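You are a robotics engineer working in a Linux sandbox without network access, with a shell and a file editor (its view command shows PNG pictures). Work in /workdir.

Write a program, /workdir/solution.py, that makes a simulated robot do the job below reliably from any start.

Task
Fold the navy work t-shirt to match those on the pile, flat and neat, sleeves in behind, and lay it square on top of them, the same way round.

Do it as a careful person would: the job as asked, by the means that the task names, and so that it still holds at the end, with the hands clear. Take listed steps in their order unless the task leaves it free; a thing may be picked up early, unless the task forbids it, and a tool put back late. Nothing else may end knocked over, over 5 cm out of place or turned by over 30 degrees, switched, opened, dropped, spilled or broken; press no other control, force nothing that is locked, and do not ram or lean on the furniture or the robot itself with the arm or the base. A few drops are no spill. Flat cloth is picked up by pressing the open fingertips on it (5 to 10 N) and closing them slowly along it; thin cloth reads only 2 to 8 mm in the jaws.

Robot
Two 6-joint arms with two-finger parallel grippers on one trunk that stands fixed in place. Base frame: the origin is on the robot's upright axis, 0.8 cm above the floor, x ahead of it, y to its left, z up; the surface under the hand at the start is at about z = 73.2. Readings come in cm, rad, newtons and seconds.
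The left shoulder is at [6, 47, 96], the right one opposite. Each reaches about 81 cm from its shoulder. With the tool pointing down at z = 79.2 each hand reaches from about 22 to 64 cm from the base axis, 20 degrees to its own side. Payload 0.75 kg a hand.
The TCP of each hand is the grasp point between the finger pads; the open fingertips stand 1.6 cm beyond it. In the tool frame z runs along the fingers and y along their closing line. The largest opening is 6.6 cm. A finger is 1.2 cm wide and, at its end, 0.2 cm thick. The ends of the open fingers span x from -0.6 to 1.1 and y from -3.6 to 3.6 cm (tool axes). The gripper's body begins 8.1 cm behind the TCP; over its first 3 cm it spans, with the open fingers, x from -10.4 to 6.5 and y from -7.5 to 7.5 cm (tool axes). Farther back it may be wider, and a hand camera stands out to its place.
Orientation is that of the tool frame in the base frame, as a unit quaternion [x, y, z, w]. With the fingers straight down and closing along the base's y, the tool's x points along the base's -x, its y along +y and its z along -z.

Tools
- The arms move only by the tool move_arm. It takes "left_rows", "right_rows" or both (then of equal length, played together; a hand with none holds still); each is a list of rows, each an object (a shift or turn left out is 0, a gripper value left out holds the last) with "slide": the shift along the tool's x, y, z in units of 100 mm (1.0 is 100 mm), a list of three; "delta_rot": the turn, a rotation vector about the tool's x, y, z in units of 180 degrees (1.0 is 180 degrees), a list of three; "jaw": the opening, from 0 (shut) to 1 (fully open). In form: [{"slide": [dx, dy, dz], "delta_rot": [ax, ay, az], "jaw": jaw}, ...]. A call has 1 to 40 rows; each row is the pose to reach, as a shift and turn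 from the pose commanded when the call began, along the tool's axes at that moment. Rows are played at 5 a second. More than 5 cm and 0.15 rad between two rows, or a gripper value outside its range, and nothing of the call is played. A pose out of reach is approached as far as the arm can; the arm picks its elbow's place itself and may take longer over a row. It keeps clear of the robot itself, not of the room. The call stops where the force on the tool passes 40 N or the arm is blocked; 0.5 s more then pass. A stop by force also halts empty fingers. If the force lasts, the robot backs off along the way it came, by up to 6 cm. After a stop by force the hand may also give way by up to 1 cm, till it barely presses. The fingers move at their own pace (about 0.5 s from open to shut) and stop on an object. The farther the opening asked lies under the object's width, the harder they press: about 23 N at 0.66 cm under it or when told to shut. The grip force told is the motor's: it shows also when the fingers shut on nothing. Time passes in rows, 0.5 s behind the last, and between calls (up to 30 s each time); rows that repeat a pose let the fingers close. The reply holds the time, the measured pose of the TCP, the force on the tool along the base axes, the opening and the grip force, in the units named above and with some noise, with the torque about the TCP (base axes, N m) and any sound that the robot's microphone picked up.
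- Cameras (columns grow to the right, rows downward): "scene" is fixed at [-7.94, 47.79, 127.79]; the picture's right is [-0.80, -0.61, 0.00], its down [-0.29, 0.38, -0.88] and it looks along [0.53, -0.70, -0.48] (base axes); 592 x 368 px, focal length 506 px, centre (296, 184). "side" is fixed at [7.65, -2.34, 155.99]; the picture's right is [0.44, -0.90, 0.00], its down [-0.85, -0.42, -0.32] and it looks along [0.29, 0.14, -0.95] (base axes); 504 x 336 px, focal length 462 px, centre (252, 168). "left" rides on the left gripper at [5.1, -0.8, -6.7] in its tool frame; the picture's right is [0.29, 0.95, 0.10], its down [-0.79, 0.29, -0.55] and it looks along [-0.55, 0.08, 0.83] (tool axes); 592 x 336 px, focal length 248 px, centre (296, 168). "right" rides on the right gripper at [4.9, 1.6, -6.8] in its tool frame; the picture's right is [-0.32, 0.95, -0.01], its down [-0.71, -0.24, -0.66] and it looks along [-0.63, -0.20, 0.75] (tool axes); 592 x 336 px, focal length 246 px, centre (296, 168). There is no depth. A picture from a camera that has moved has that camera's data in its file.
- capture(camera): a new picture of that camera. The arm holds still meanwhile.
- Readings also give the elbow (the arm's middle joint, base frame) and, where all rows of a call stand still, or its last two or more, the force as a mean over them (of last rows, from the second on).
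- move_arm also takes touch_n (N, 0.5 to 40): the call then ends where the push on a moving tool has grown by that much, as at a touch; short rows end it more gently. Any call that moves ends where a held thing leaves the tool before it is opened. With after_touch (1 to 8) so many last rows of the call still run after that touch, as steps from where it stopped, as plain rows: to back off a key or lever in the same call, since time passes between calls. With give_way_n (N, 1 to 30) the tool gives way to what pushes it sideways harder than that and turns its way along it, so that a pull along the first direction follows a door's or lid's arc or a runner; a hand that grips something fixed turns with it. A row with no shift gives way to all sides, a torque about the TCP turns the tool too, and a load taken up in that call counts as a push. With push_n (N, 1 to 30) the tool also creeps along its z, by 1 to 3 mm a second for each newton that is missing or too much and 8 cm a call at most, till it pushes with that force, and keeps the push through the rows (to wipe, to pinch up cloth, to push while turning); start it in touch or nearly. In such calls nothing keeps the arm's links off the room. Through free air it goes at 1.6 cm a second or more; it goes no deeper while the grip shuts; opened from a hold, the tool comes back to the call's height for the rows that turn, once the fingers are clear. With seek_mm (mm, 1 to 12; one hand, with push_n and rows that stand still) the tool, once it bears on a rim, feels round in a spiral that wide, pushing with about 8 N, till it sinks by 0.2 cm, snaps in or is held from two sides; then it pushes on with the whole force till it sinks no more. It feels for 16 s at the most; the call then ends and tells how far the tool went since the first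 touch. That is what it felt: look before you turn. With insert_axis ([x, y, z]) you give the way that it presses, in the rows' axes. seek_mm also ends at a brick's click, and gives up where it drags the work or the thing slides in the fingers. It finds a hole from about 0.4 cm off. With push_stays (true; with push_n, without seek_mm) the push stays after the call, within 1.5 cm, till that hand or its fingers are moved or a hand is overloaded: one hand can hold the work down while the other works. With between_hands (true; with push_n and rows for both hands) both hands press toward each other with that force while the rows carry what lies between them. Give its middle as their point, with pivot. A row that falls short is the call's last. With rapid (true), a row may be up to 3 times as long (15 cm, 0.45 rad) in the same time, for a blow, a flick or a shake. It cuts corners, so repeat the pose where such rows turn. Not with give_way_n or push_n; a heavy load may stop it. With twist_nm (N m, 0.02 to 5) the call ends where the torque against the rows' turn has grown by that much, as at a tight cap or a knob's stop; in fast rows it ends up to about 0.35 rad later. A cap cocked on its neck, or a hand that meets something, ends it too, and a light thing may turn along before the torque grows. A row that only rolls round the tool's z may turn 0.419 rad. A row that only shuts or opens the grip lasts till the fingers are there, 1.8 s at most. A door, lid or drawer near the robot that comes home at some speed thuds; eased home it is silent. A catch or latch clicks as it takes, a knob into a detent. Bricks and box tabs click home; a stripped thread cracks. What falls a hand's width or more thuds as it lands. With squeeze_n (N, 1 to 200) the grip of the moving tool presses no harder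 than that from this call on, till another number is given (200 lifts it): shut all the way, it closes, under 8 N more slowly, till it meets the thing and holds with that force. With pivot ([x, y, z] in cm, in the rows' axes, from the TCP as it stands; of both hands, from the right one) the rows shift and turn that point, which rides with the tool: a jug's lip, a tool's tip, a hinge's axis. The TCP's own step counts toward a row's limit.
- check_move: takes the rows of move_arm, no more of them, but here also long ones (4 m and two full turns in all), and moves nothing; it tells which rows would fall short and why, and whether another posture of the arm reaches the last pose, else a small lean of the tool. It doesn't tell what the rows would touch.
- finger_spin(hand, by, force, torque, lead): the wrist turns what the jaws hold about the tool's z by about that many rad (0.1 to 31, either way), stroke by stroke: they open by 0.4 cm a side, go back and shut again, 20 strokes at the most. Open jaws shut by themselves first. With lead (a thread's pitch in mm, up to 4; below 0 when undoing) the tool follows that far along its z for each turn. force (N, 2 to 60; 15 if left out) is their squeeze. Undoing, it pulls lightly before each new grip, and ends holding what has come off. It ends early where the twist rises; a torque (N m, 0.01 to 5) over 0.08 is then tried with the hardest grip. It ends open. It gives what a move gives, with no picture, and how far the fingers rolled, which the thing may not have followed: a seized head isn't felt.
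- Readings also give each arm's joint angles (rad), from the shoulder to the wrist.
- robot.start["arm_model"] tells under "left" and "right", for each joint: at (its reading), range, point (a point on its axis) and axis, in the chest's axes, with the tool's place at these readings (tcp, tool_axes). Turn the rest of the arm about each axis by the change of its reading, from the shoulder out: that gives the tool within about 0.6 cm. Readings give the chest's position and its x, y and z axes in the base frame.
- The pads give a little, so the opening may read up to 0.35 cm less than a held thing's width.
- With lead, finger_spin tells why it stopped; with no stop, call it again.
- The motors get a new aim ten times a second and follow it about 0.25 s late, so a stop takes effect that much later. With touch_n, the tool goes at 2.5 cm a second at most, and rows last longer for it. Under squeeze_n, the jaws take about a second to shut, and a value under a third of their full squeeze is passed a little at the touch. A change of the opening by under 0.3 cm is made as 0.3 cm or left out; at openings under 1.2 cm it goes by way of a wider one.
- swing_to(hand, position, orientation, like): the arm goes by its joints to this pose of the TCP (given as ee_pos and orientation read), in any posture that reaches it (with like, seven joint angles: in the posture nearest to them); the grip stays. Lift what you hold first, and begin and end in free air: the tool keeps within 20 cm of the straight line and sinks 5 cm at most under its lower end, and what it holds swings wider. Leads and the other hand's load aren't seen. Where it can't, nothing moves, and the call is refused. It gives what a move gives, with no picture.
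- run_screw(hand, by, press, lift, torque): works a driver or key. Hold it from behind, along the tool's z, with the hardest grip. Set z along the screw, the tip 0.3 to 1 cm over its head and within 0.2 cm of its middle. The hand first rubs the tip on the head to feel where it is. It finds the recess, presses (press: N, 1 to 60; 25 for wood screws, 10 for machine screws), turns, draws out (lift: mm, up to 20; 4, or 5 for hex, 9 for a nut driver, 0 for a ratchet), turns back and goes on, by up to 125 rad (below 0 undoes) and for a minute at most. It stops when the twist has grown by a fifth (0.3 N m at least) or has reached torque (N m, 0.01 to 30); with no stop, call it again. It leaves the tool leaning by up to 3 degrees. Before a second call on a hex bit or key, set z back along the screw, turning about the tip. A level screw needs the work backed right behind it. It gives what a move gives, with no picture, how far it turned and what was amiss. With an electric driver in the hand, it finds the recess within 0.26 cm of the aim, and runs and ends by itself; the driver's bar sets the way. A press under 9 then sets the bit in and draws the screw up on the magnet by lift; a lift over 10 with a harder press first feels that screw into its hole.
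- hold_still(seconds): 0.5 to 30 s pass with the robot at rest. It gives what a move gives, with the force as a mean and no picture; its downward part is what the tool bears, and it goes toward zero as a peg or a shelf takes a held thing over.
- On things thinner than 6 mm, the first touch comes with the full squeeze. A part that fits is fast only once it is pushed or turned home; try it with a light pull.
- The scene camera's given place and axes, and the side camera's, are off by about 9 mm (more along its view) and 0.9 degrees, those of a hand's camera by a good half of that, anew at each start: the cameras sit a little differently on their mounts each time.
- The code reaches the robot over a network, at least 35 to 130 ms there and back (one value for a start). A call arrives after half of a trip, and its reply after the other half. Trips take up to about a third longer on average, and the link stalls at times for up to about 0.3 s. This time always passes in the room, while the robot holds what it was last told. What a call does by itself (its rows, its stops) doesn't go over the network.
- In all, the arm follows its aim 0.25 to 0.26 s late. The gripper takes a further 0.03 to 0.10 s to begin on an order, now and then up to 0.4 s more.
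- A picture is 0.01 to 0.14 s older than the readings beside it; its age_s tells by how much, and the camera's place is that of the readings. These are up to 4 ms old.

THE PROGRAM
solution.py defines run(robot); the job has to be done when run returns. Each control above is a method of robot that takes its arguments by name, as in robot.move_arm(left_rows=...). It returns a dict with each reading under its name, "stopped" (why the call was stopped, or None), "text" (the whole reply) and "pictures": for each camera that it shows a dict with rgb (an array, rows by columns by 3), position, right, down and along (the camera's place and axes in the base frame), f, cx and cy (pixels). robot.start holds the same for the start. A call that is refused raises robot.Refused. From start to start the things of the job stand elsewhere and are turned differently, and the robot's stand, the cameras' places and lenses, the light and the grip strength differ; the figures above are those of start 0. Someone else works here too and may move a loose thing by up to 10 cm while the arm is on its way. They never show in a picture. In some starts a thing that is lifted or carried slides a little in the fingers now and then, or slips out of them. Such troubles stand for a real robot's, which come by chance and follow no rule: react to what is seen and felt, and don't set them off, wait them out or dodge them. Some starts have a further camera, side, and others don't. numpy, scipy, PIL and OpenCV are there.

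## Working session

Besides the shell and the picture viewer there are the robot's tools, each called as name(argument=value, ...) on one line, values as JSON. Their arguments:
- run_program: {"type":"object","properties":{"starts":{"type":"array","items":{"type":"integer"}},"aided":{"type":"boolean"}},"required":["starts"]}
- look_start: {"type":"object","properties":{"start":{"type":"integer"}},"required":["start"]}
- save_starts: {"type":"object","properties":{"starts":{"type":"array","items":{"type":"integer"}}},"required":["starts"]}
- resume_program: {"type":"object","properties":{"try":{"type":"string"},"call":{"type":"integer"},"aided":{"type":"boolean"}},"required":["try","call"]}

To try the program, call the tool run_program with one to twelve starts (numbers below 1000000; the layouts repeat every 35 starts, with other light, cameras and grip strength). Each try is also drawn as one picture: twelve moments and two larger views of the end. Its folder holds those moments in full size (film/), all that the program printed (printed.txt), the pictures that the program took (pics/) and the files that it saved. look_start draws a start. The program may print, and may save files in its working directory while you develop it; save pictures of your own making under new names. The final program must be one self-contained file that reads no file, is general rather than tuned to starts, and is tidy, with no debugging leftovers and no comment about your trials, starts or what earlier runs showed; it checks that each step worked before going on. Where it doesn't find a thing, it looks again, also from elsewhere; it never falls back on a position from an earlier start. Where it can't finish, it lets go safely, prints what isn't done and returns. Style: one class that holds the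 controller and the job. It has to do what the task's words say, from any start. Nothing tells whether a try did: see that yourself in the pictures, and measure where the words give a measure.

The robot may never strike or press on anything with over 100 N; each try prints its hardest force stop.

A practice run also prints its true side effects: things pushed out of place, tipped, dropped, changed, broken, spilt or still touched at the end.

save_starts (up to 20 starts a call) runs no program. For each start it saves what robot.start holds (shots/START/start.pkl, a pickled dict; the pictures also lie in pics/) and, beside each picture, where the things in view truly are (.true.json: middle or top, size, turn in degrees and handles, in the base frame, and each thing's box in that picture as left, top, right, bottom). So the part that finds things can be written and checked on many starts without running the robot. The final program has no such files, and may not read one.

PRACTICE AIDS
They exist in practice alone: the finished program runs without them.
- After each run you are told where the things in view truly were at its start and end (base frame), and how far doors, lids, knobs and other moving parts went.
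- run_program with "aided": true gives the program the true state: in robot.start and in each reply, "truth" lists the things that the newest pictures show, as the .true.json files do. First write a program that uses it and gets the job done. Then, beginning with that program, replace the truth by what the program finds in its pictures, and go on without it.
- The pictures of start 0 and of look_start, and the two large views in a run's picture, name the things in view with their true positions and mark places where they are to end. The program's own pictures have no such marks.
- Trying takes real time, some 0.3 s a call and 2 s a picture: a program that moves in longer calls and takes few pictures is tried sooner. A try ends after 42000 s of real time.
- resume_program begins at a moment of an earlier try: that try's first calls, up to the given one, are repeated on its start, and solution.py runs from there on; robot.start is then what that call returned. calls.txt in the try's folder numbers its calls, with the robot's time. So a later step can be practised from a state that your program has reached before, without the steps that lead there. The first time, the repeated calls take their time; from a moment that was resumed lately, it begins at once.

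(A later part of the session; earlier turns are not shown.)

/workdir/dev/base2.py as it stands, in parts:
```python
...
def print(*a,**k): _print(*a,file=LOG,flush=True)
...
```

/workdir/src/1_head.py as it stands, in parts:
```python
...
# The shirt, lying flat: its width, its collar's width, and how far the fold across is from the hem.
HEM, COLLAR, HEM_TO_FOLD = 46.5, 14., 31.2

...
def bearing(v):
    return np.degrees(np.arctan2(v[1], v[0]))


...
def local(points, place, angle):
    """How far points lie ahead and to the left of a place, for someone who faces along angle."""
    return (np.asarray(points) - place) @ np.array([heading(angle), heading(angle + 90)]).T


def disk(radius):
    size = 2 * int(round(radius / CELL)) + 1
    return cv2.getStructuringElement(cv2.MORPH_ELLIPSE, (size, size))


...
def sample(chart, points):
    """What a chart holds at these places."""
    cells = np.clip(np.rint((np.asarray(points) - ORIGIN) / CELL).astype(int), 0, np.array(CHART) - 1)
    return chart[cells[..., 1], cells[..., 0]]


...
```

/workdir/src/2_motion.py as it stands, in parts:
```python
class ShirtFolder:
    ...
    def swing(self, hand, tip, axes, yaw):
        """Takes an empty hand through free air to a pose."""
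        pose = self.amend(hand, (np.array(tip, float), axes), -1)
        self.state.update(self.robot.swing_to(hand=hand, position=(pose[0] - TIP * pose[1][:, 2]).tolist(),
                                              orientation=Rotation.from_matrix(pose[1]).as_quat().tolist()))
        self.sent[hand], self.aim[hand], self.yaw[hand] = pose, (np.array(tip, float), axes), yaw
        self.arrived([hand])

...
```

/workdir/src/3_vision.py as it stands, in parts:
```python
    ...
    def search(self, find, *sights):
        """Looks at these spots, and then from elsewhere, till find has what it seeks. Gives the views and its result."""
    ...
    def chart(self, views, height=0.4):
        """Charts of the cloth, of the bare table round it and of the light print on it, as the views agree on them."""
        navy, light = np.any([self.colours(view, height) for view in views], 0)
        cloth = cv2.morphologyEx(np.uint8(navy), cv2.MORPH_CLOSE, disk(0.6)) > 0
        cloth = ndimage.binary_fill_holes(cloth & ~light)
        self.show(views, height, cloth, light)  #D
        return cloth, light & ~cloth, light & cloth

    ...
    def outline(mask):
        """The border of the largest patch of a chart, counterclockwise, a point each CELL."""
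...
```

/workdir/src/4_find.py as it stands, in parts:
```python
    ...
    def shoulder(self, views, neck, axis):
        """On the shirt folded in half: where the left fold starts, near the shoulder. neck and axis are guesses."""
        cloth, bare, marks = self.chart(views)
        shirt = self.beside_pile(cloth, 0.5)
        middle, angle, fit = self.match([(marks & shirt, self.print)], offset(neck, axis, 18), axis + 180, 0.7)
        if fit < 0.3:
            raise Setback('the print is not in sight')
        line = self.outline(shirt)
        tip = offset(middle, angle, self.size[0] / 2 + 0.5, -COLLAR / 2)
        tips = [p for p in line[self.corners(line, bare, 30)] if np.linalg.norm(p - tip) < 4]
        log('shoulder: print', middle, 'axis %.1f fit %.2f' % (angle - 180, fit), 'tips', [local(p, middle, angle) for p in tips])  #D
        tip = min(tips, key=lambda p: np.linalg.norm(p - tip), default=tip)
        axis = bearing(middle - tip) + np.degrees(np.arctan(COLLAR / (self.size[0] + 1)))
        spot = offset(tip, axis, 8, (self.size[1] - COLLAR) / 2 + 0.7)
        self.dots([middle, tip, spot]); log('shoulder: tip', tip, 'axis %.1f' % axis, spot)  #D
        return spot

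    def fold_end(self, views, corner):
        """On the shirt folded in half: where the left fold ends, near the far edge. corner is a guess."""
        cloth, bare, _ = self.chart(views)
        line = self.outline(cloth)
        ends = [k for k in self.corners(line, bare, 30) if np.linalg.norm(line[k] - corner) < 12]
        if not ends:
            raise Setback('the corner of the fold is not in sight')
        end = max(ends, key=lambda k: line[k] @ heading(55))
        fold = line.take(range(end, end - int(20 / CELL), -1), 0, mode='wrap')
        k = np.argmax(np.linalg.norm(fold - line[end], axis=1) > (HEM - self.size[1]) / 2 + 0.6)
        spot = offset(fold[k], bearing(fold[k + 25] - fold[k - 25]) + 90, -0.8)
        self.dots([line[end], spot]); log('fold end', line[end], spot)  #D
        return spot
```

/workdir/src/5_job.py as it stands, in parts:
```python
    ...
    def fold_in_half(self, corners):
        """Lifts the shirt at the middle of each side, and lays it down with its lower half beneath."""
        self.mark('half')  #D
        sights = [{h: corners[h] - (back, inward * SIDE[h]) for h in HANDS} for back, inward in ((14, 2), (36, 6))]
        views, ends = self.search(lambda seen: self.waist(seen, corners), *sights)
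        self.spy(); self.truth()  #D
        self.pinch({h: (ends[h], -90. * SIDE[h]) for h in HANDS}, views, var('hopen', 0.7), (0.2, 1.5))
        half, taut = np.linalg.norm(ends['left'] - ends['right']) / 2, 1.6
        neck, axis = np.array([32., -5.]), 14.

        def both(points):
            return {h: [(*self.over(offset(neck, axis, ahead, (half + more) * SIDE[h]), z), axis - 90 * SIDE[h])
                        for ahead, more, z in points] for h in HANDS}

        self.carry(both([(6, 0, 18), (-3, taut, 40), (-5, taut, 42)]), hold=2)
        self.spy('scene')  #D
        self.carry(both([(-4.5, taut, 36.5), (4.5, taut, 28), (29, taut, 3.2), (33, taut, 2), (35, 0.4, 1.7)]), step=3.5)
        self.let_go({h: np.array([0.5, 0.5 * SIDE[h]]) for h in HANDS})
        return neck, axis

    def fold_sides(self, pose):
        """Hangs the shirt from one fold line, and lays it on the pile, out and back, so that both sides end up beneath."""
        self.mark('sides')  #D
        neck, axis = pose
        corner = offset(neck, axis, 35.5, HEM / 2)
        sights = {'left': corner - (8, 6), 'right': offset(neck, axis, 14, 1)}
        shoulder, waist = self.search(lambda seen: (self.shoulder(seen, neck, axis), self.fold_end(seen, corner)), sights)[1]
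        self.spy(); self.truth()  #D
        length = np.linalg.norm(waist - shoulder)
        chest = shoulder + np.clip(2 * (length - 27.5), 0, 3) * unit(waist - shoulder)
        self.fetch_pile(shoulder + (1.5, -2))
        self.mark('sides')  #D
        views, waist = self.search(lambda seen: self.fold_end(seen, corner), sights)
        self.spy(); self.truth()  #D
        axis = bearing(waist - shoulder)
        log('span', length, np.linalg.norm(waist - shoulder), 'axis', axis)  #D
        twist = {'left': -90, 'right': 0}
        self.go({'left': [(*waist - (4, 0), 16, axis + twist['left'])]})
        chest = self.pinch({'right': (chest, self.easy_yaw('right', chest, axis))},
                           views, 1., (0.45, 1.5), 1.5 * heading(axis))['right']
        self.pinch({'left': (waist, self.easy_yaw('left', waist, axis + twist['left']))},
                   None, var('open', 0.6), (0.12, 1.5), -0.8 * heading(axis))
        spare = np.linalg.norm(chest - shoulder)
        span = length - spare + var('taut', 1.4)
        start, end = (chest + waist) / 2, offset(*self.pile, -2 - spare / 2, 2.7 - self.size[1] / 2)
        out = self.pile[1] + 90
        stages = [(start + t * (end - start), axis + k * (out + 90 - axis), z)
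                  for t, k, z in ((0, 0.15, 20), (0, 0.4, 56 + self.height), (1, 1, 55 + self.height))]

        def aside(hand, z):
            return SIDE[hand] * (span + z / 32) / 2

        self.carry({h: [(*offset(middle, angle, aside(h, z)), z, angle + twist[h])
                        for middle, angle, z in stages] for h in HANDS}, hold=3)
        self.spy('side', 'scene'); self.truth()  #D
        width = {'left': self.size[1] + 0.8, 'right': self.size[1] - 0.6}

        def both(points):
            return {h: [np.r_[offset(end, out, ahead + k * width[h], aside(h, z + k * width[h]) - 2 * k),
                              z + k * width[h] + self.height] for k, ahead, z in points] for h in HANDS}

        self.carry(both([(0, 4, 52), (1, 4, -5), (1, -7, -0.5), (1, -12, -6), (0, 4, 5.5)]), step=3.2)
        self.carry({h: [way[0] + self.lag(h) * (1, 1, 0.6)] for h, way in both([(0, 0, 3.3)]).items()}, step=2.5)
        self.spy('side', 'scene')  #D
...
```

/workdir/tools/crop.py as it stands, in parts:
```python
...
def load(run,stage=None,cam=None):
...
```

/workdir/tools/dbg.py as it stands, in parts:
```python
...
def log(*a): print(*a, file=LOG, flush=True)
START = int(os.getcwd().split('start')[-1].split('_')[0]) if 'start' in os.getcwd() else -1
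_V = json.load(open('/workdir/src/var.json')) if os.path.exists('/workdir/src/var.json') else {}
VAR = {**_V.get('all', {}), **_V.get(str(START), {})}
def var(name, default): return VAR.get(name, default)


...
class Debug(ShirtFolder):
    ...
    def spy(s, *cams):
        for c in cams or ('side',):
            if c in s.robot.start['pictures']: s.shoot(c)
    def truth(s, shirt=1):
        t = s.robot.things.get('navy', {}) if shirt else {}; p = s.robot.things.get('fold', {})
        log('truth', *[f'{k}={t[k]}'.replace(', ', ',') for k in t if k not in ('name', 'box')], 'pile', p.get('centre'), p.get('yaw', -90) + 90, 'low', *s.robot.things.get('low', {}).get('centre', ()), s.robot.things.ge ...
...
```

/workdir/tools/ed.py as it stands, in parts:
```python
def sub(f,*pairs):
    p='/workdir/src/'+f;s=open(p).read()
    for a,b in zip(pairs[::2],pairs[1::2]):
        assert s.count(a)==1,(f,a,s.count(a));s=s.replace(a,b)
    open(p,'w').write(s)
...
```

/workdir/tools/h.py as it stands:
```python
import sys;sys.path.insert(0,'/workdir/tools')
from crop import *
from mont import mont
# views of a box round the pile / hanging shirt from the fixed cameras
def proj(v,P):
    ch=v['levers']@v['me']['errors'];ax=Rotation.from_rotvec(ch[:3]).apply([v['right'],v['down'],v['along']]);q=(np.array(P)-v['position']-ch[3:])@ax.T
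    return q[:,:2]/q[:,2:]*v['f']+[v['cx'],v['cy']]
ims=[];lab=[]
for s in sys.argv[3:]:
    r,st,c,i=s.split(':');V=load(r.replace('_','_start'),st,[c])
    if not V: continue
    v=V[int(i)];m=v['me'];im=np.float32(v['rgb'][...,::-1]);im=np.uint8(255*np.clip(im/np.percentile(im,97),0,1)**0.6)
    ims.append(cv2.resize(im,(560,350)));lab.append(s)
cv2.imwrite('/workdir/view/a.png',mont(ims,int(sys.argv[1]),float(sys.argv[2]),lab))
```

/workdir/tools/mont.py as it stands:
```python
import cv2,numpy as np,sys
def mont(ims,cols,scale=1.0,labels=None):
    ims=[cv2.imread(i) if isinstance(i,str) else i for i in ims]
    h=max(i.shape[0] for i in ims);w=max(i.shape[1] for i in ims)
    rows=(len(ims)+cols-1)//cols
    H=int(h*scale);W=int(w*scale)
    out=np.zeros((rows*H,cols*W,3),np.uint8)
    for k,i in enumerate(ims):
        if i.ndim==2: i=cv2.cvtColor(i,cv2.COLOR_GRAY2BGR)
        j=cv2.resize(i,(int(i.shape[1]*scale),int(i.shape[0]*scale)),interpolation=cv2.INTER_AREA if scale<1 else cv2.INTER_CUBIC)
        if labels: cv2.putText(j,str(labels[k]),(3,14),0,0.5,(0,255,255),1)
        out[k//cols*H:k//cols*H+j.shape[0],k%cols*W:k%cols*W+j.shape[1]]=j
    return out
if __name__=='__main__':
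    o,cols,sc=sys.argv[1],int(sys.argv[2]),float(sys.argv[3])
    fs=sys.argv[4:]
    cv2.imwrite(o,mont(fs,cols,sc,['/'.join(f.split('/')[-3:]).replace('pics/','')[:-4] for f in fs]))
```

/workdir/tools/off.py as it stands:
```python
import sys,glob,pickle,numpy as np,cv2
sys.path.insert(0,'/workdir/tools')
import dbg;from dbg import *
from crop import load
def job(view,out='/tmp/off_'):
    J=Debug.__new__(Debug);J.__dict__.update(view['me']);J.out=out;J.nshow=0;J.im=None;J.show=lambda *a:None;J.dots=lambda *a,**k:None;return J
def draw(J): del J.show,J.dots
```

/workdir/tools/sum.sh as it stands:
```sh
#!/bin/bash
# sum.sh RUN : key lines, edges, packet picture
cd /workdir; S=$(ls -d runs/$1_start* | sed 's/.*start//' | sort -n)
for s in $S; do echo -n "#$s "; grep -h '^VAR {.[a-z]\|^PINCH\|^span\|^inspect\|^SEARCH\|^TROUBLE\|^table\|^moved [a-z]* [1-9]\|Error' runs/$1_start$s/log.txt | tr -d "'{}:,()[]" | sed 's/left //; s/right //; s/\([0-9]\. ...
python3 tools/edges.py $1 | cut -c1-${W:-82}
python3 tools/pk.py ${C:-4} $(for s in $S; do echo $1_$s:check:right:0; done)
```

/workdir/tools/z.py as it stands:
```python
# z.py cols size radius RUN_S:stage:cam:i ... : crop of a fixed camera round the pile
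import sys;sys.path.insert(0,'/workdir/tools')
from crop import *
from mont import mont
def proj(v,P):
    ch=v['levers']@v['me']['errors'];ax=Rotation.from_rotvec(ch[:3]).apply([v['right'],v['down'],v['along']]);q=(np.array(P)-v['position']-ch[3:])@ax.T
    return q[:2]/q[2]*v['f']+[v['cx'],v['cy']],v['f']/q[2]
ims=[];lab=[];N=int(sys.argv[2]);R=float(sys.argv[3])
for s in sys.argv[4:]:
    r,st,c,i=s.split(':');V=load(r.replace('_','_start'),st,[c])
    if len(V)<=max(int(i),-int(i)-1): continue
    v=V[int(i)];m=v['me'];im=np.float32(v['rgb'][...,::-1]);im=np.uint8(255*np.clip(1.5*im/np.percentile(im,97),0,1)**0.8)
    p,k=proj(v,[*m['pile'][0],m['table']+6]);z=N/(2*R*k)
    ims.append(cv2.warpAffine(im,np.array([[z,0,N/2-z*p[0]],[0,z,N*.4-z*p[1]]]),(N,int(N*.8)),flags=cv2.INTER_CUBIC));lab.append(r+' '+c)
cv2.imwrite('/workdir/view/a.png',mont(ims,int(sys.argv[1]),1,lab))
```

View /workdir/view/a.png

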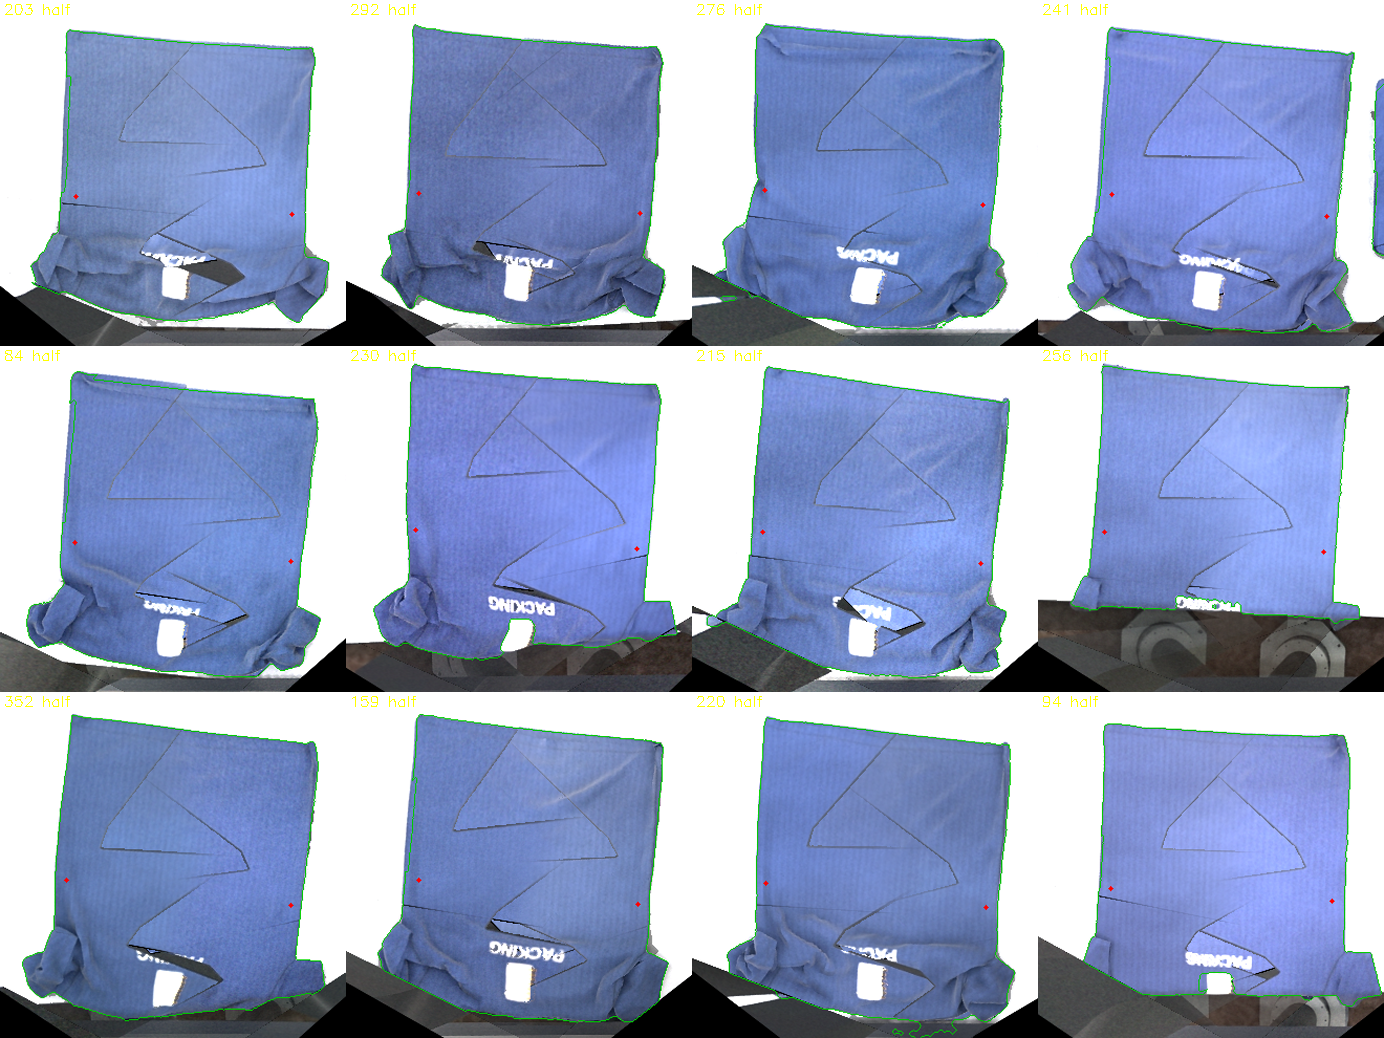

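```bash
cd /workdir && cat > tools/half.py <<'E'
import sys,re,glob,json,pickle,numpy as np
R=[]
for r in sys.argv[1:]:
  for f in sorted(glob.glob(f'/workdir/runs/{r}_start*/log.txt')):
    t=open(f).read()
    if '\nspan' not in t: continue
    V=[pickle.load(open(p,'rb'))['view'] for p in sorted(glob.glob(f[:-7]+'v/*.pkl'))];V=[v for v in V if v['stage']=='half']
    a=np.array(V[3]['things']['navy']['own_corners']);n=V[-1]['things']['navy'];b=np.array(n['own_corners'])
    h=t.split('=== half')[-1].split('=== sides')[0].split('\n');k=[i for i,l in enumerate(h) if l.startswith('PINCH')][-1]
    T=lambda l:[np.array(x.split(),float) for x in re.findall(r'\| [lr] \[([^\]]*)\]',l)]
    tips=T(h[[i for i,l in enumerate(h) if l.startswith('PINCH')][0]-2]);up=T(h[k+1]);tab=float(re.search(r'\ntable (\S+)',t)[1])
    if n['top_z']<100: continue
    d=[np.sqrt(np.linalg.norm(a[1-i,:2]-tips[i][:2])**2-2.2**2) for i in (0,1)];g=[up[i][2]+tab-b[1-i,2] for i in (0,1)]
    R.append((float(re.findall(r'span (\d+\.\d)',t)[0])+(0 if r>='040' else float((re.findall(r"'win': ([\d.]+)",t)or[2.5])[0])-.8),f[14:-8].replace('start',''),*d,*g,(up[0][2]+up[1][2])/2+tab-n['neck'][2],re.sub(r'\.\d\b|[^0-9. ]','',h[k][12:])))
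print('len  run  flat l r | hang hem l r neck')
for x in sorted(R):print('%.1f %7s %.1f %.1f | %.1f %.1f %.1f%s'%x)
E
python3 tools/half.py 039 040
```

```text
len  run  flat l r | hang hem l r neck
25.0 040_203 32.4 31.2 | 32.1 31.6 32.0  0.24 22  0.31 32
25.5 039_292 29.3 29.9 | 33.2 31.4 32.6  0.42 4  0.46 6
25.8 040_292 31.7 30.2 | 31.7 31.2 32.0  0.34 26  0.34 33
25.9 039_203 32.0 30.5 | 31.5 31.7 33.0  0.31 13  0.44 6
26.0 039_241 32.5 30.4 | 32.6 31.1 32.5  0.22 33  0.38 3
26.1 040_276 30.7 30.5 | 30.8 31.2 32.0  0.38 11  0.36 33
26.3 040_241 32.2 32.1 | 31.5 30.5 32.1  0.38 10  0.34 30
26.5  040_84 31.7 30.6 | 30.3 31.7 32.1  0.36 24  0.36 8
26.7 040_215 31.5 31.3 | 31.1 30.8 33.1  0.21 33  0.27 33
26.7 039_276 29.6 29.4 | 29.6 31.7 31.6  0 9  0 5
26.9 040_230 30.8 29.7 | 30.2 30.2 33.7  0.26 8  0.33 30
26.9  039_84 31.8 29.3 | 31.8 31.3 33.4  0.31 9  0.25 24
27.5 040_256 32.1 31.6 | 31.0 29.5 34.0  0.39 22  0.27 18
27.7 040_159 31.1 28.8 | 29.9 29.9 33.1  0.34 32  0.42 6
27.9 040_352 30.1 29.5 | 30.0 29.9 33.9  0.36 16  0.49 2
28.0 040_220 30.3 30.0 | 30.5 29.1 33.3  0.37 24  0.33 23
28.3 039_215 31.4 31.3 | 28.4 28.7 32.6  0 33  0.38 33
28.4 039_220 30.5 30.4 | 30.2 29.9 33.9  0.36 5
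28.6 039_159 31.4 29.8 | 29.5 29.3 33.9  0.29 32  0.34 33
28.8 039_256 31.4 31.2 | 30.1 29.6 33.6  0.39 22  0.35 22
28.9 039_352 30.2 29.1 | 31.0 30.1 34.9  0.23 22  0 5
29.0 039_230 30.8 29.2 | 29.7 30.0 34.2  0.33 25  0.33 11
29.4  040_94 31.7 29.4 | 30.2 29.3 34.7  0.25 20  0.28 17
```

```bash
cd /workdir && python3 - <<'E'
import sys;sys.path.insert(0,'/workdir/tools')
from off import *
from mont import mont
ims=[];lab=[]
for s in '040_203 040_292 040_241 040_276 040_84 039_203 040_220 040_352 040_159 040_94'.split():
    V=load(s.replace('_','_start'),'half',['left','right']);P=[]
    for v,(y0,y1) in zip(V[:2],((31,4),(4,-23))):
        m=v['me'];ch=v['levers']@m['errors'];ax=Rotation.from_rotvec(ch[:3]).apply([v['right'],v['down'],v['along']]);K=np.array([[v['f'],0,v['cx']],[0,v['f'],v['cy']],[0,0,1]]);r=13
        H=K@ax@np.c_[[0,-1/r,0],[-1/r,0,0],np.r_[79,y0,m['table']+.4]-v['position']-ch[3:]]
        im=np.float32(cv2.warpPerspective(v['rgb'],H,(27*r,15*r),flags=cv2.INTER_CUBIC|cv2.WARP_INVERSE_MAP)).mean(2);P.append(np.clip(128+300*np.log(im/np.median(im[-50:])+1e-3),0,255))
    ims.append(np.uint8(np.dstack([np.hstack(P)]*3)));lab.append(s)
cv2.imwrite('view/a.png',mont(ims,2,1,lab))
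E
```

```text
(no output)
```

View /workdir/view/a.png

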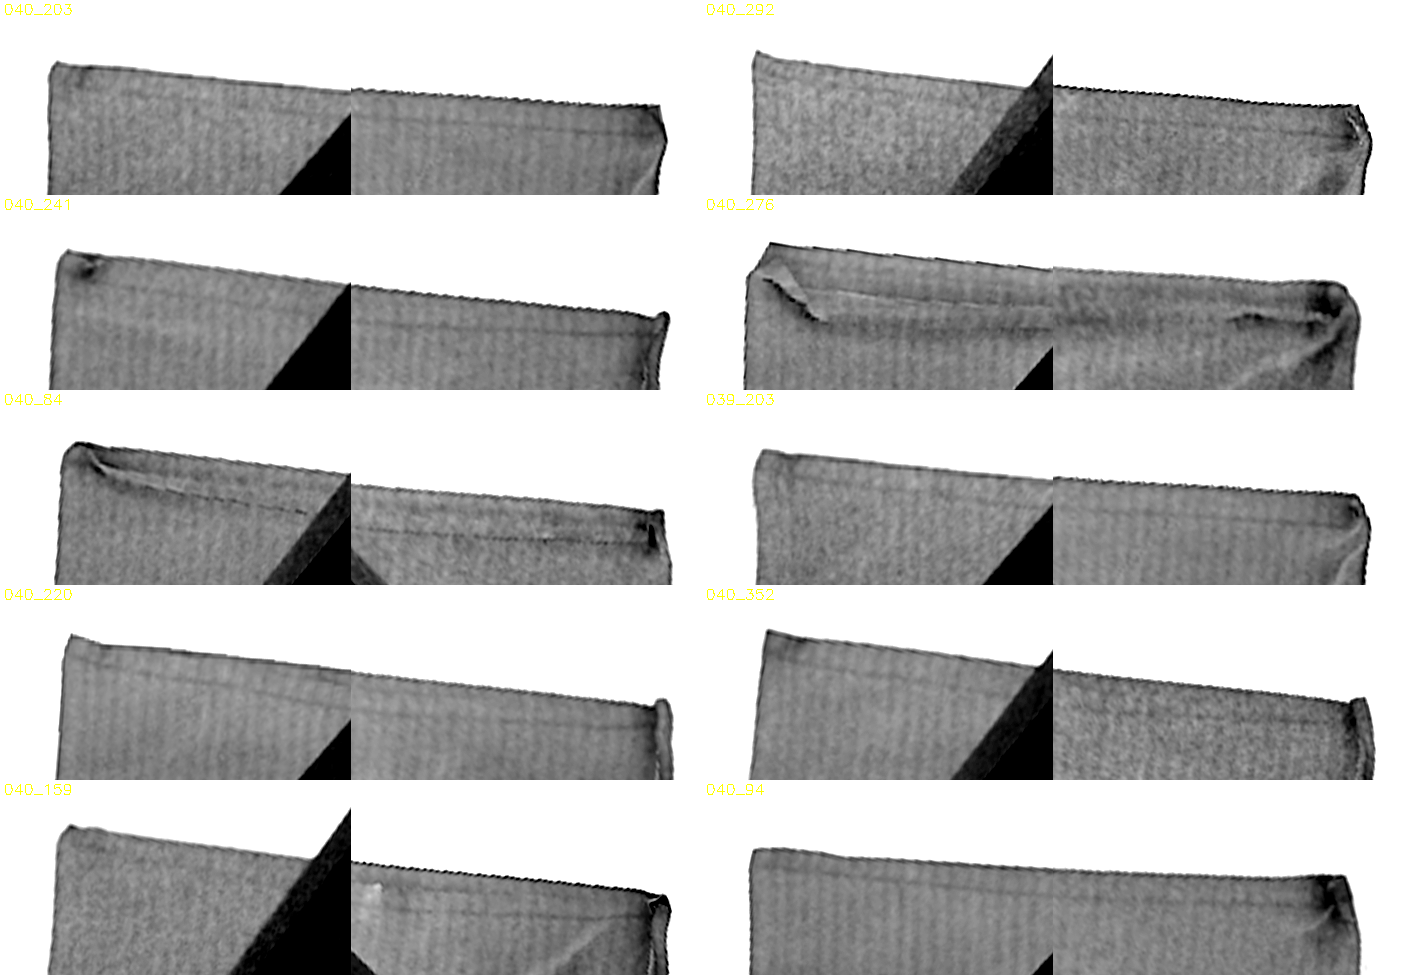

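```bash
cd /workdir && cat > /tmp/e.py <<'E'
import sys;sys.path.insert(0,'/workdir/tools')
from off import *
R=[];N=[]
for d in sorted(glob.glob('runs/039_start*')+glob.glob('runs/040_start*')+glob.glob('runs/02[89]_start*')):
    V=load(d[5:],'half',['left','right'])[:4]
    if len(V)<4: continue
    j=job(V[0]);c=np.array(V[3]['things']['navy']['own_corners'])[:2];ax=bearing(c[1]-c[0])-90;row=[]
    for i,own in ((1,0),(0,1)):
        for vs in ([V[own]],[V[own+2]],[V[1-own]],V):
            cloth,bare,_=j.chart(vs);line=j.outline(cloth);line=line[sample(cv2.dilate(np.uint8(bare),disk(.6)),line)>0]
            a,o=(local(line,c[i,:2],ax)*(1,2*i-1)).T;h=a[(abs(a)<6)&(abs(o+5.5)<3)];row.append(np.median(h) if len(h)>8 else np.nan)
    R.append(row+[j.table-(V[3]['things'].get('low',{'centre':[0,0,np.nan]})['centre'][2]-1)]);N.append(d[5:].replace('start',''))
R=np.array(R);print('own far, own near, other far, all; left then right; table err');print(np.nanmean(R,0));print(np.nanstd(R,0));print(np.isfinite(R).sum(0))
for n,r in zip(N,R):
    if n[:3]=='040':print(n,r)
print(V[0]['position'],V[1]['position'],V[2]['position'])
E
python3 /tmp/e.py
```

```text
own far, own near, other far, all; left then right; table err
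[0.48 0.43 0.49 0.31 0.76 0.83  nan 0.6  0.07]
[0.89 0.91 0.95 0.91 0.84 0.83  nan 0.87 0.23]
[43 43 18 43 42 28  0 42 43]
040_159 [0.39 0.76  nan 0.39 1.95 1.76  nan 1.95 0.14]
040_203 [-0.68 -0.99   nan -0.97  0.18 -0.11   nan -0.29  0.17]
040_215 [-0.01  0.21  0.07 -0.01 -0.08   nan   nan -0.31  0.24]
040_220 [0.8  0.82 0.93 0.77 1.   0.88  nan 0.9  0.12]
040_230 [0.57 0.53  nan 0.52 1.42 1.4   nan 1.28 0.08]
040_241 [-0.5  -0.87 -0.56 -0.87 -0.75   nan   nan -0.94  0.11]
040_256 [-0.85 -0.6  -1.05 -1.05 -0.4    nan   nan -0.39 -0.4 ]
040_276 [ 0.76  0.45  0.89  0.45  0.85  0.98   nan  0.45 -0.2 ]
040_292 [0.21 0.17  nan 0.15 1.16  nan  nan 0.77 0.35]
040_352 [1.37 1.59 1.31 1.31 1.51  nan  nan 1.51 0.21]
040_84 [ 0.62  0.4    nan -0.43  0.5   0.25   nan  0.27  0.07]
040_94 [-0.37 -0.24   nan -0.37  1.6   1.41   nan  1.41 -0.5 ]
[ 45.32  30.51 112.55] [ 42.51 -23.65 112.44] [ 32.78  25.03 113.5 ]/tmp/e.py:13: RuntimeWarning: Mean of empty slice
  R=np.array(R);print('own far, own near, other far, all; left then right; table err');print(np.nanmean(R,0));print(np.nanstd(R,0));print(np.isfinite(R).sum(0))
numpy/lib/_nanfunctions_impl.py:2015: RuntimeWarning: Degrees of freedom <= 0 for slice.
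  var = nanvar(a, axis=axis, dtype=dtype, out=out, ddof=ddof,
```

```bash
cd /workdir && python3 - <<'E'
import sys,json;sys.path.insert(0,'tools')
from ed import *
sub('5_job.py',"var('hopen', 0.7), (0.2, 1.5)","0.7, (0.26, 1.5)","length - 27.5), 0, 3)","length - 27.5), 0, 5)","var('taut', 1.4)","var('taut', 2.4)",
"self.size[1] + 0.8, 'right': self.size[1] - 0.6}","self.size[1] + 0.3, 'right': self.size[1] - 1.1}","- 2 * k),","- 2.4 * k),",
"""        half, taut = np.linalg""","""        self.spy('left'); self.truth()  #D
        half, taut = np.linalg""")
sub('4_find.py',"(self.size[1] - COLLAR) / 2 + 0.7)","(self.size[1] - COLLAR) / 2 - 0.3)","(HEM - self.size[1]) / 2 + 0.6)","(HEM - self.size[1]) / 2 + 1.7)")
sub('1_head.py',"14., 31.2","14., 30.5")
S=[210, 211, 213, 214, 216, 217, 218, 219, 223, 225, 226, 227]
json.dump({str(k):{'taut':(2.4,3.2)[i%2]} for i,k in enumerate(S)},open('src/var.json','w'))
E
tools/build.sh
```

```text
(no output)
```

run_program(starts=[210,211,213,214,216,217,218,219,223,225,226,227], aided=true)

```text
start 210: the program ran to its end; ended at 221 s after 147 calls; force stops 0; side effects: none; picture: runs/041_start210/film.png
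truly, at the start (base frame, cm): navy work t-shirt middle [36.8, 7.3, 75.3], its own corners (two of the hem, then the upper outer ends) [[23.5, -7.2, 73.7], [22.0, 22.5, 74.0], [44.1, 30.5, 74.0], [38.9, -11.6, 76.0]], the middle of its top edge [50.0, 10.8, 74.4], 32% lying open; folded work t-shirt middle [47.8, -39.8, 76.5], turned -90.0 degrees; folded work t-shirt middle [48.4, -41.1, 74.5], turned -92.0 degrees
truly, at the end (base frame, cm): navy work t-shirt middle [45.8, -42.0, 79.0], its own corners (two of the hem, then the upper outer ends) [[55.9, -41.3, 77.6], [61.6, -47.3, 77.6], [54.6, -37.3, 79.2], [50.0, -40.2, 77.6]], the middle of its top edge [64.3, -43.1, 77.7], 28% lying open; folded work t-shirt middle [47.3, -41.9, 76.5], turned -91.0 degrees; folded work t-shirt middle [48.4, -43.2, 74.5], turned -94.0 degrees

start 211: the program ran to its end; ended at 211 s after 154 calls; force stops 0; side effects: none; picture: runs/041_start211/film.png
truly, at the start (base frame, cm): navy work t-shirt middle [46.6, 5.2, 74.9], its own corners (two of the hem, then the upper outer ends) [[31.0, -6.8, 73.4], [34.7, 22.6, 73.6], [57.9, 26.7, 73.6], [45.4, -13.8, 75.6]], the middle of its top edge [60.3, 6.3, 74.0], 32% lying open
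truly, at the end (base frame, cm): navy work t-shirt middle [57.9, -38.5, 78.4], its own corners (two of the hem, then the upper outer ends) [[64.1, -37.9, 77.7], [68.1, -42.1, 78.4], [65.8, -39.0, 78.6], [68.1, -39.5, 77.2]], the middle of its top edge [77.9, -37.0, 77.3], 32% lying open; folded work t-shirt middle [59.5, -39.7, 76.1], turned -84.0 degrees; folded work t-shirt middle [59.8, -39.8, 74.1], turned -86.0 degrees

start 213: the program ran to its end; ended at 232 s after 161 calls; force stops 0; side effects: none; picture: runs/041_start213/film.png
truly, at the start (base frame, cm): navy work t-shirt middle [35.2, 6.3, 75.5], its own corners (two of the hem, then the upper outer ends) [[22.8, -8.9, 73.9], [19.6, 20.6, 74.2], [41.3, 29.9, 74.2], [38.4, -12.5, 76.2]], the middle of its top edge [48.3, 10.5, 74.6], 32% lying open
truly, at the end (base frame, cm): navy work t-shirt middle [46.6, -36.7, 79.3], its own corners (two of the hem, then the upper outer ends) [[52.6, -39.6, 77.9], [57.4, -39.6, 79.3], [56.2, -33.0, 79.9], [52.4, -37.3, 77.7]], the middle of its top edge [66.8, -35.2, 77.2], 30% lying open; folded work t-shirt middle [47.5, -37.2, 76.7], turned -82.0 degrees; folded work t-shirt middle [47.9, -37.6, 74.6], turned -83.0 degrees

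start 214: the program ran to its end; ended at 233 s after 154 calls; force stops 0; side effects: none; picture: runs/041_start214/film.png
truly, at the start (base frame, cm): navy work t-shirt middle [46.4, 0.4, 76.5], its own corners (two of the hem, then the upper outer ends) [[29.6, -10.0, 75.0], [36.2, 19.0, 75.2], [59.7, 20.6, 75.2], [43.2, -18.4, 77.2]], the middle of its top edge [60.1, 0.1, 75.6], 32% lying open
truly, at the end (base frame, cm): navy work t-shirt middle [46.1, -50.5, 79.9], its own corners (two of the hem, then the upper outer ends) [[54.8, -46.5, 80.5], [59.7, -54.8, 79.2], [52.3, -45.2, 81.0], [53.2, -47.5, 78.8]], the middle of its top edge [64.6, -49.3, 78.9], 30% lying open; folded work t-shirt middle [46.4, -49.8, 77.7], turned -84.0 degrees; folded work t-shirt middle [47.4, -50.1, 75.7], turned -85.0 degrees

start 216: the program ran to its end; ended at 222 s after 152 calls; force stops 0; side effects: none; picture: runs/041_start216/film.png
truly, at the start (base frame, cm): navy work t-shirt middle [44.9, 1.3, 75.1], its own corners (two of the hem, then the upper outer ends) [[29.5, -11.0, 73.6], [32.6, 18.5, 73.8], [55.7, 23.0, 73.8], [44.0, -17.7, 75.8]], the middle of its top edge [58.5, 2.6, 74.2], 32% lying open; folded work t-shirt middle [49.3, -40.7, 76.3], turned -77.0 degrees; folded work t-shirt middle [49.7, -41.0, 74.3], turned -80.0 degrees
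truly, at the end (base frame, cm): navy work t-shirt middle [45.8, -43.0, 78.4], its own corners (two of the hem, then the upper outer ends) [[54.7, -38.3, 78.6], [60.5, -45.5, 77.6], [54.5, -38.3, 78.9], [52.8, -40.9, 77.4]], the middle of its top edge [64.1, -40.1, 77.5], 30% lying open; folded work t-shirt middle [48.3, -42.9, 76.3], turned -79.0 degrees; folded work t-shirt middle [48.5, -43.1, 74.3], turned -80.0 degrees

start 217: the program ran to its end; ended at 218 s after 155 calls; force stops 0; side effects: none; picture: runs/041_start217/film.png
truly, at the start (base frame, cm): navy work t-shirt middle [35.0, -2.2, 76.2], its own corners (two of the hem, then the upper outer ends) [[19.8, -14.7, 74.6], [22.4, 14.9, 74.9], [45.5, 19.7, 74.9], [34.4, -21.2, 76.9]], the middle of its top edge [48.6, -0.6, 75.3], 32% lying open; folded work t-shirt middle [44.0, -50.1, 77.4], turned -86.0 degrees; folded work t-shirt middle [44.5, -50.1, 75.4], turned -89.0 degrees
truly, at the end (base frame, cm): navy work t-shirt middle [40.6, -51.5, 79.7], its own corners (two of the hem, then the upper outer ends) [[45.1, -50.1, 80.0], [54.4, -54.8, 79.1], [52.9, -53.3, 78.5], [47.1, -51.7, 79.2]], the middle of its top edge [60.2, -50.7, 78.6], 30% lying open; folded work t-shirt middle [44.9, -51.7, 77.4], turned -87.0 degrees; folded work t-shirt middle [45.4, -51.9, 75.4], turned -89.0 degrees
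The shirt is not neatly folded on the pile: it does not lie square on the pile.

start 218: the program ran to its end; ended at 228 s after 151 calls; force stops 0; side effects: none; picture: runs/041_start218/film.png
truly, at the start (base frame, cm): navy work t-shirt middle [42.5, -7.3, 75.5], its own corners (two of the hem, then the upper outer ends) [[26.3, -18.4, 74.0], [31.5, 10.8, 74.2], [54.9, 13.5, 74.2], [40.2, -26.3, 76.2]], the middle of its top edge [56.2, -7.0, 74.6], 32% lying open
truly, at the end (base frame, cm): navy work t-shirt middle [49.4, -46.9, 79.0], its own corners (two of the hem, then the upper outer ends) [[57.5, -42.4, 77.9], [64.4, -49.6, 77.9], [54.9, -41.7, 80.1], [55.1, -45.6, 77.8]], the middle of its top edge [67.7, -45.1, 77.9], 29% lying open; folded work t-shirt middle [49.5, -46.2, 76.7], turned -82.0 degrees; folded work t-shirt middle [50.2, -47.0, 74.7], turned -82.0 degrees

start 219: the program ran to its end; ended at 253 s after 163 calls; force stops 0; side effects: none; picture: runs/041_start219/film.png
truly, at the start (base frame, cm): navy work t-shirt middle [41.7, 12.8, 75.0], its own corners (two of the hem, then the upper outer ends) [[34.5, -5.5, 73.5], [22.4, 21.6, 73.7], [40.2, 37.0, 73.7], [50.4, -4.1, 75.7]], the middle of its top edge [52.8, 20.8, 74.1], 32% lying open; folded work t-shirt middle [52.0, -32.7, 76.2], turned -82.0 degrees; folded work t-shirt middle [52.5, -33.0, 74.2], turned -84.0 degrees; punch comb middle [43.8, 74.7, 76.8], turned -86.0 degrees
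truly, at the end (base frame, cm): navy work t-shirt middle [49.1, -31.3, 78.4], its own corners (two of the hem, then the upper outer ends) [[55.5, -26.2, 77.4], [64.0, -36.7, 78.2], [57.8, -29.3, 77.5], [53.1, -29.8, 77.3]], the middle of its top edge [67.9, -29.4, 77.4], 31% lying open; folded work t-shirt middle [51.6, -30.8, 76.2], turned -84.0 degrees; folded work t-shirt middle [53.1, -31.8, 74.2], turned -88.0 degrees

start 223: the program ran to its end; ended at 216 s after 152 calls; force stops 0; side effects: none; picture: runs/041_start223/film.png
truly, at the start (base frame, cm): navy work t-shirt middle [49.2, 9.0, 76.1], its own corners (two of the hem, then the upper outer ends) [[35.7, -5.3, 74.6], [34.6, 24.4, 74.9], [56.9, 32.0, 74.9], [51.0, -10.0, 76.8]], the middle of its top edge [62.5, 12.3, 75.3], 32% lying open
truly, at the end (base frame, cm): navy work t-shirt middle [56.8, -33.9, 79.7], its own corners (two of the hem, then the upper outer ends) [[67.0, -34.6, 78.5], [68.4, -40.5, 78.7], [65.0, -31.8, 80.5], [62.3, -34.9, 78.4]], the middle of its top edge [75.7, -36.0, 78.5], 30% lying open; folded work t-shirt middle [58.8, -34.4, 77.4], turned -95.0 degrees; folded work t-shirt middle [60.0, -35.7, 75.3], turned -96.0 degrees

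start 225: the program ran to its end; ended at 223 s after 150 calls; force stops 0; side effects: none; picture: runs/041_start225/film.png
truly, at the start (base frame, cm): navy work t-shirt middle [44.0, 1.8, 76.2], its own corners (two of the hem, then the upper outer ends) [[30.9, -12.8, 74.7], [29.1, 16.8, 75.0], [51.2, 25.0, 75.0], [46.3, -17.2, 77.0]], the middle of its top edge [57.3, 5.3, 75.4], 32% lying open; folded work t-shirt middle [52.2, -41.1, 77.5], turned -93.0 degrees
truly, at the end (base frame, cm): navy work t-shirt middle [50.0, -43.1, 79.8], its own corners (two of the hem, then the upper outer ends) [[61.3, -40.8, 80.4], [60.8, -47.4, 78.6], [56.7, -42.9, 79.3], [59.4, -42.1, 78.7]], the middle of its top edge [68.1, -45.6, 78.6], 29% lying open; folded work t-shirt middle [52.7, -42.8, 77.5], turned -94.0 degrees; folded work t-shirt middle [54.0, -44.5, 75.4], turned -94.0 degrees

start 226: the program ran to its end; ended at 223 s after 159 calls; force stops 0; side effects: none; picture: runs/041_start226/film.png
truly, at the start (base frame, cm): navy work t-shirt middle [41.8, 6.7, 76.7], its own corners (two of the hem, then the upper outer ends) [[31.0, -9.8, 75.1], [24.8, 19.2, 75.4], [45.4, 30.7, 75.4], [46.9, -11.7, 77.4]], the middle of its top edge [54.3, 12.2, 75.8], 32% lying open; folded work t-shirt middle [40.6, -34.7, 77.9], turned -85.0 degrees; folded work t-shirt middle [41.1, -34.8, 75.9], turned -87.0 degrees
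truly, at the end (base frame, cm): navy work t-shirt middle [37.0, -35.3, 80.3], its own corners (two of the hem, then the upper outer ends) [[46.7, -31.3, 79.7], [49.7, -37.8, 79.4], [44.9, -35.0, 79.2], [46.4, -32.0, 79.0]], the middle of its top edge [55.0, -33.0, 79.1], 29% lying open; folded work t-shirt middle [38.7, -34.7, 77.9], turned -78.0 degrees; folded work t-shirt middle [38.9, -35.2, 75.9], turned -80.0 degrees
The shirt is not neatly folded on the pile: a move ended early (left hand out of reach, approached as far as the arm can).

start 227: the program ran to its end; ended at 106 s after 89 calls; force stops 2, the hardest at 47 N; side effects: work pile was pushed out of place; picture: runs/041_start227/film.png
truly, at the start (base frame, cm): navy work t-shirt middle [47.4, 21.2, 76.6], its own corners (two of the hem, then the upper outer ends) [[34.6, 6.3, 75.1], [32.1, 35.9, 75.3], [54.0, 44.6, 75.3], [50.1, 2.4, 77.3]], the middle of its top edge [60.5, 25.1, 75.7], 32% lying open
truly, at the end (base frame, cm): navy work t-shirt middle [33.4, 5.1, 77.0], its own corners (two of the hem, then the upper outer ends) [[35.4, 28.2, 75.9], [48.6, 28.7, 77.6], [36.0, 14.9, 75.0], [27.2, -9.9, 80.5]], the middle of its top edge [25.7, -8.5, 70.8], 22% lying open; folded work t-shirt middle [49.6, -38.1, 77.8], turned -86.0 degrees; folded work t-shirt middle [50.1, -39.6, 75.8], turned -89.0 degrees
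The shirt is not neatly folded on the pile: the shirt has slipped out of the fingers.
The hands are not clear: a move ended early (stopped in row 19 (left hand): the force on the tool passed its limit at 43 N (the readings are from after the stop); the commanded pose is now the measured one).
The pile is not back in its place: a move ended early (stopped in row 10 (right hand): the force on the tool passed its limit at 47 N (the readings are from after the stop); the commanded pose is now the measured one).
```

```bash
cd /workdir && cp -r src old/src_041; tools/sum.sh 041 | sed 's/VAR taut//; s/edge [^;]*;//; s/ axis [^;]*//' | cut -c1-170; sed -n '/=== spread/,$p' runs/041_start227/log.txt | grep -v '^truth\|^moved' | cut -c7-215 | sed 's/stopped in.*measured one/STOP/' | tail -12; grep -B3 TROUBLE runs/041_start226/log.txt | cut -c1-200
```

```text
#210  2.4;spr 0 0.21/20 0.17/21;hal 0 0.38/18 0.35/20;len 28.41;sid 0 0.63/12;sid 0 0.24/21;bey 1.5;
#211  3.2;spr 0 0.18/32 0.15/33;hal 0 0.33/33 0.37/11;len 31.80;sid 0 0.59/26;sid 0 0.18/33;bey 2.8;
#213  2.4;spr 0 0.22/33 0.19/33;hal 0 0.35/33 0.35/25;len 28.60;sid 0 0.46/32;sid 0 0.22/33;bey 2.5;
#214  3.2;spr 0 0.19/30 0.21/31;hal 0 0.38/11 0.4/27;len 30.57;sid 0 0.61/22;sid 0 0.34/31;bey 1.6;
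#216  2.4;spr 0 0.18/33 0.15/33;hal 0 0.39/10 0.39/26;len 29.66;sid 0 0.6/25;sid 0 0.3/32;bey 3.0;
#217  3.2;spr 0 0.16/33 0.16/32;hal 0 0.4/6 0.36/23;len 28.96;sid 0 0.44/33;sid 1 0.48/22;sid 0 0.36/33;bey 4.1;TROUBLE it does not lie square on the pile;
#218  2.4;spr 0 0.22/21 0.25/21;hal 0 0.58/3 0.47/2;len 26.33;sid 0 0.68/11;sid 0 0.4/21;bey 0.7;
#219  3.2;spr 0 0.23/32 0.16/33;hal 0 0.42/7 0.33/33;len 28.49;sid 0 0.82/3;sid 0 0.37/33;bey 3.3;
#223  2.4;spr 0 0.2/33 0.16/33;hal 0 0.47/20 0.5/4;len 29.47;sid 0 0.5/30;sid 0 0.32/33;bey 1.8;
#225  3.2;spr 0 0.18/31 0.18/31;hal 0 0.36/31 0.31/28;len 28.44;sid 0 0.47/30;sid 0 0.39/30;bey 1.9;
#226  2.4;spr 0 0.27/20 0.2/20;hal 0 0.43/20 0.43/12;len 29.54;sid 0 0.7/15;sid 0 0.39/19;TROUBLE a move ended early hand out of reach approached as far as the arm can;
#227  3.2;spr 0 0.2/33 0.11/33;spr 1 0.18/32;TROUBLE the shirt has slipped out of the fingers;TROUBLE a move ended early stopped in row 19 hand the force on the tool pass
      left(col mid fold)  right(col mid fold) bottom(l r) tips(l r) print x y a | 
 210  12.3  13.5  14.4 -14.6 -14.5 -14.2 -19.0 -17.5  16.8  17.8  -0.5  -0.8  -0.3
 211  16.0  16.3  15.9 -14.8 -14.5 -13.7 -20.3 -19.6  18.5  18.8   2.5   2.0  -3.7
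 213  12.7  13.6  13.8 -15.0 -15.0 -14.8 -17.9 -19.2  19.6  18.7   0.9  -1.4  -3.1
 214  15.6  14.5  13.8 -14.2 -14.3   nan -18.6 -17.0  19.2  18.8   3.7  -0.2   3.1
 216  13.2  13.9  15.1 -14.7 -14.7 -15.0 -19.5 -19.0  17.0  17.2  -0.2   0.2  -5.2
 217  13.8  14.6  15.0 -14.8 -14.5 -14.8 -20.9 -19.3  16.4  17.1  -0.8   1.0   1.8
 218  13.8  14.0  13.9 -13.8 -14.3 -14.6 -18.0 -16.9  18.1  18.1   1.2  -0.6  -1.7
 219  13.3  14.5  15.7 -14.4 -15.3 -16.1 -20.2 -17.3  17.2  18.2   0.8  -1.0   4.8
 223  14.1  14.5  15.0 -14.8 -14.3   nan -18.6 -19.2  18.7  18.1   1.3   0.4  -6.7
 225  12.9  13.3  13.6 -14.0 -14.8 -14.7 -20.4 -19.9  16.3  14.9  -0.7   0.1  -7.2
mean  13.5  14.2  14.7 -14.6 -14.5 -14.7 -19.2 -19.1  17.6  18.1   0.8  -0.0  -2.4
 std   1.1   0.8   0.8   0.4   0.3   0.6   1.0   1.1   1.1   1.1   1.4   1.0   3.9
t=78.6 #74] | l [27.5 29.9 71.4] e=[ 0.6 -0.3 -0.6] ln=68 F=[ 0 0 -4] w=0.2/33 | r [ 23.6 -13.2 70.9] e=[ 0.5 0.9 -1.1] ln=74 F=[ 1 -1 -4] w=0.07/33
t=82.9 #75] STOP | l [40.5 21.4 17. ] e=[-4.5 -8.7 14
E a move ended early (STOP)
turn t=82.9 real=328 #78
 (array([ 47.35, -41.81]), np.float64(0.49059672355651873)) (array([ 52.62, -30.9 ]), np.float64(2.2905967235565186)) [ 40.89 -55.68  90.49  46.6  -44.96  92.29]
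t=89.8 #79] | r [ 38.3 -65.4 2.5] e=[-2.7 -4.7 0.8] ln=0 F=[1 0 0] w=6.58/0
t=92.7 #80] STOP | r [ 40.9 -54.4 0.6] e=[ -5.7 -10.
E a move ended early (STOP)
t=94.6 #84] | l [41.3 24. 16.6] e=[ 0.8 2.6 -0.4] ln=0 F=[-4 2 0] w=0.2/33 | r [ 40.5 -54.2 14.1] e=[-0.4 0.3 -0.9] ln=0 F=[ 0 0 -2] w=6.17/0
t=96.0 #85] | l [45.6 24.3 2.9] e=[ 0.6 2.9 -0.1] ln=0 F=[-4 2 2] w=0.2/33
t=102.5 #86] | l [45.6 24.5 9.4] e=[ 0.6 3. -1.6] ln=0 F=[-1 0 -2] w=3.0/0
t=105.5 #87] | l [33. 31.6 29.4] e=[ 1. 1.6 -0.6] ln=0 F=[ 2 -1 0] w=6.6/0 | r [ 31.2 -30.4 29.4] e=[-0.8 -0.4 -0.6] ln=0 F=[-2 -2 -1] w=6.55/0
[ 1336 t=171.5 #131] | l [ 30.7 -11.1 9. ] e=[ 0.9 0.3 -0.4] ln=14 F=[ 4 -3 0] w=0.35/20 | r [ 47.3 -31.7 7.9] e=[-1. 1.2 -1.5] ln=0 F=[ 3 5 -1] w=0.66/14
[ 1368 t=172.9 #132] | l [ 27.9 -13.7 6.8] e=[ 2. 0.7 -0.6] ln=16 F=[2 3 1] w=0.39/20 | r [ 45. -34.7 6.8] e=[-1.3 2. -1.4] ln=0 F=[ 0 8 -2] w=0.66/14
[ 1413 t=175.2 #135] | l [ 29.1 -13.7 7.2] e=[ 4.8 1.2 -8.3] ln=20 F=[ 2 -3 1] w=2.96/0 | r [ 45.8 -36.8 6.7] e=[ 0.1 1.4 -9.4] ln=0 F=[ 3 1 -1] w=2.96/0
TROUBLE a move ended early (left hand out of reach, approached as far as the arm can)
```

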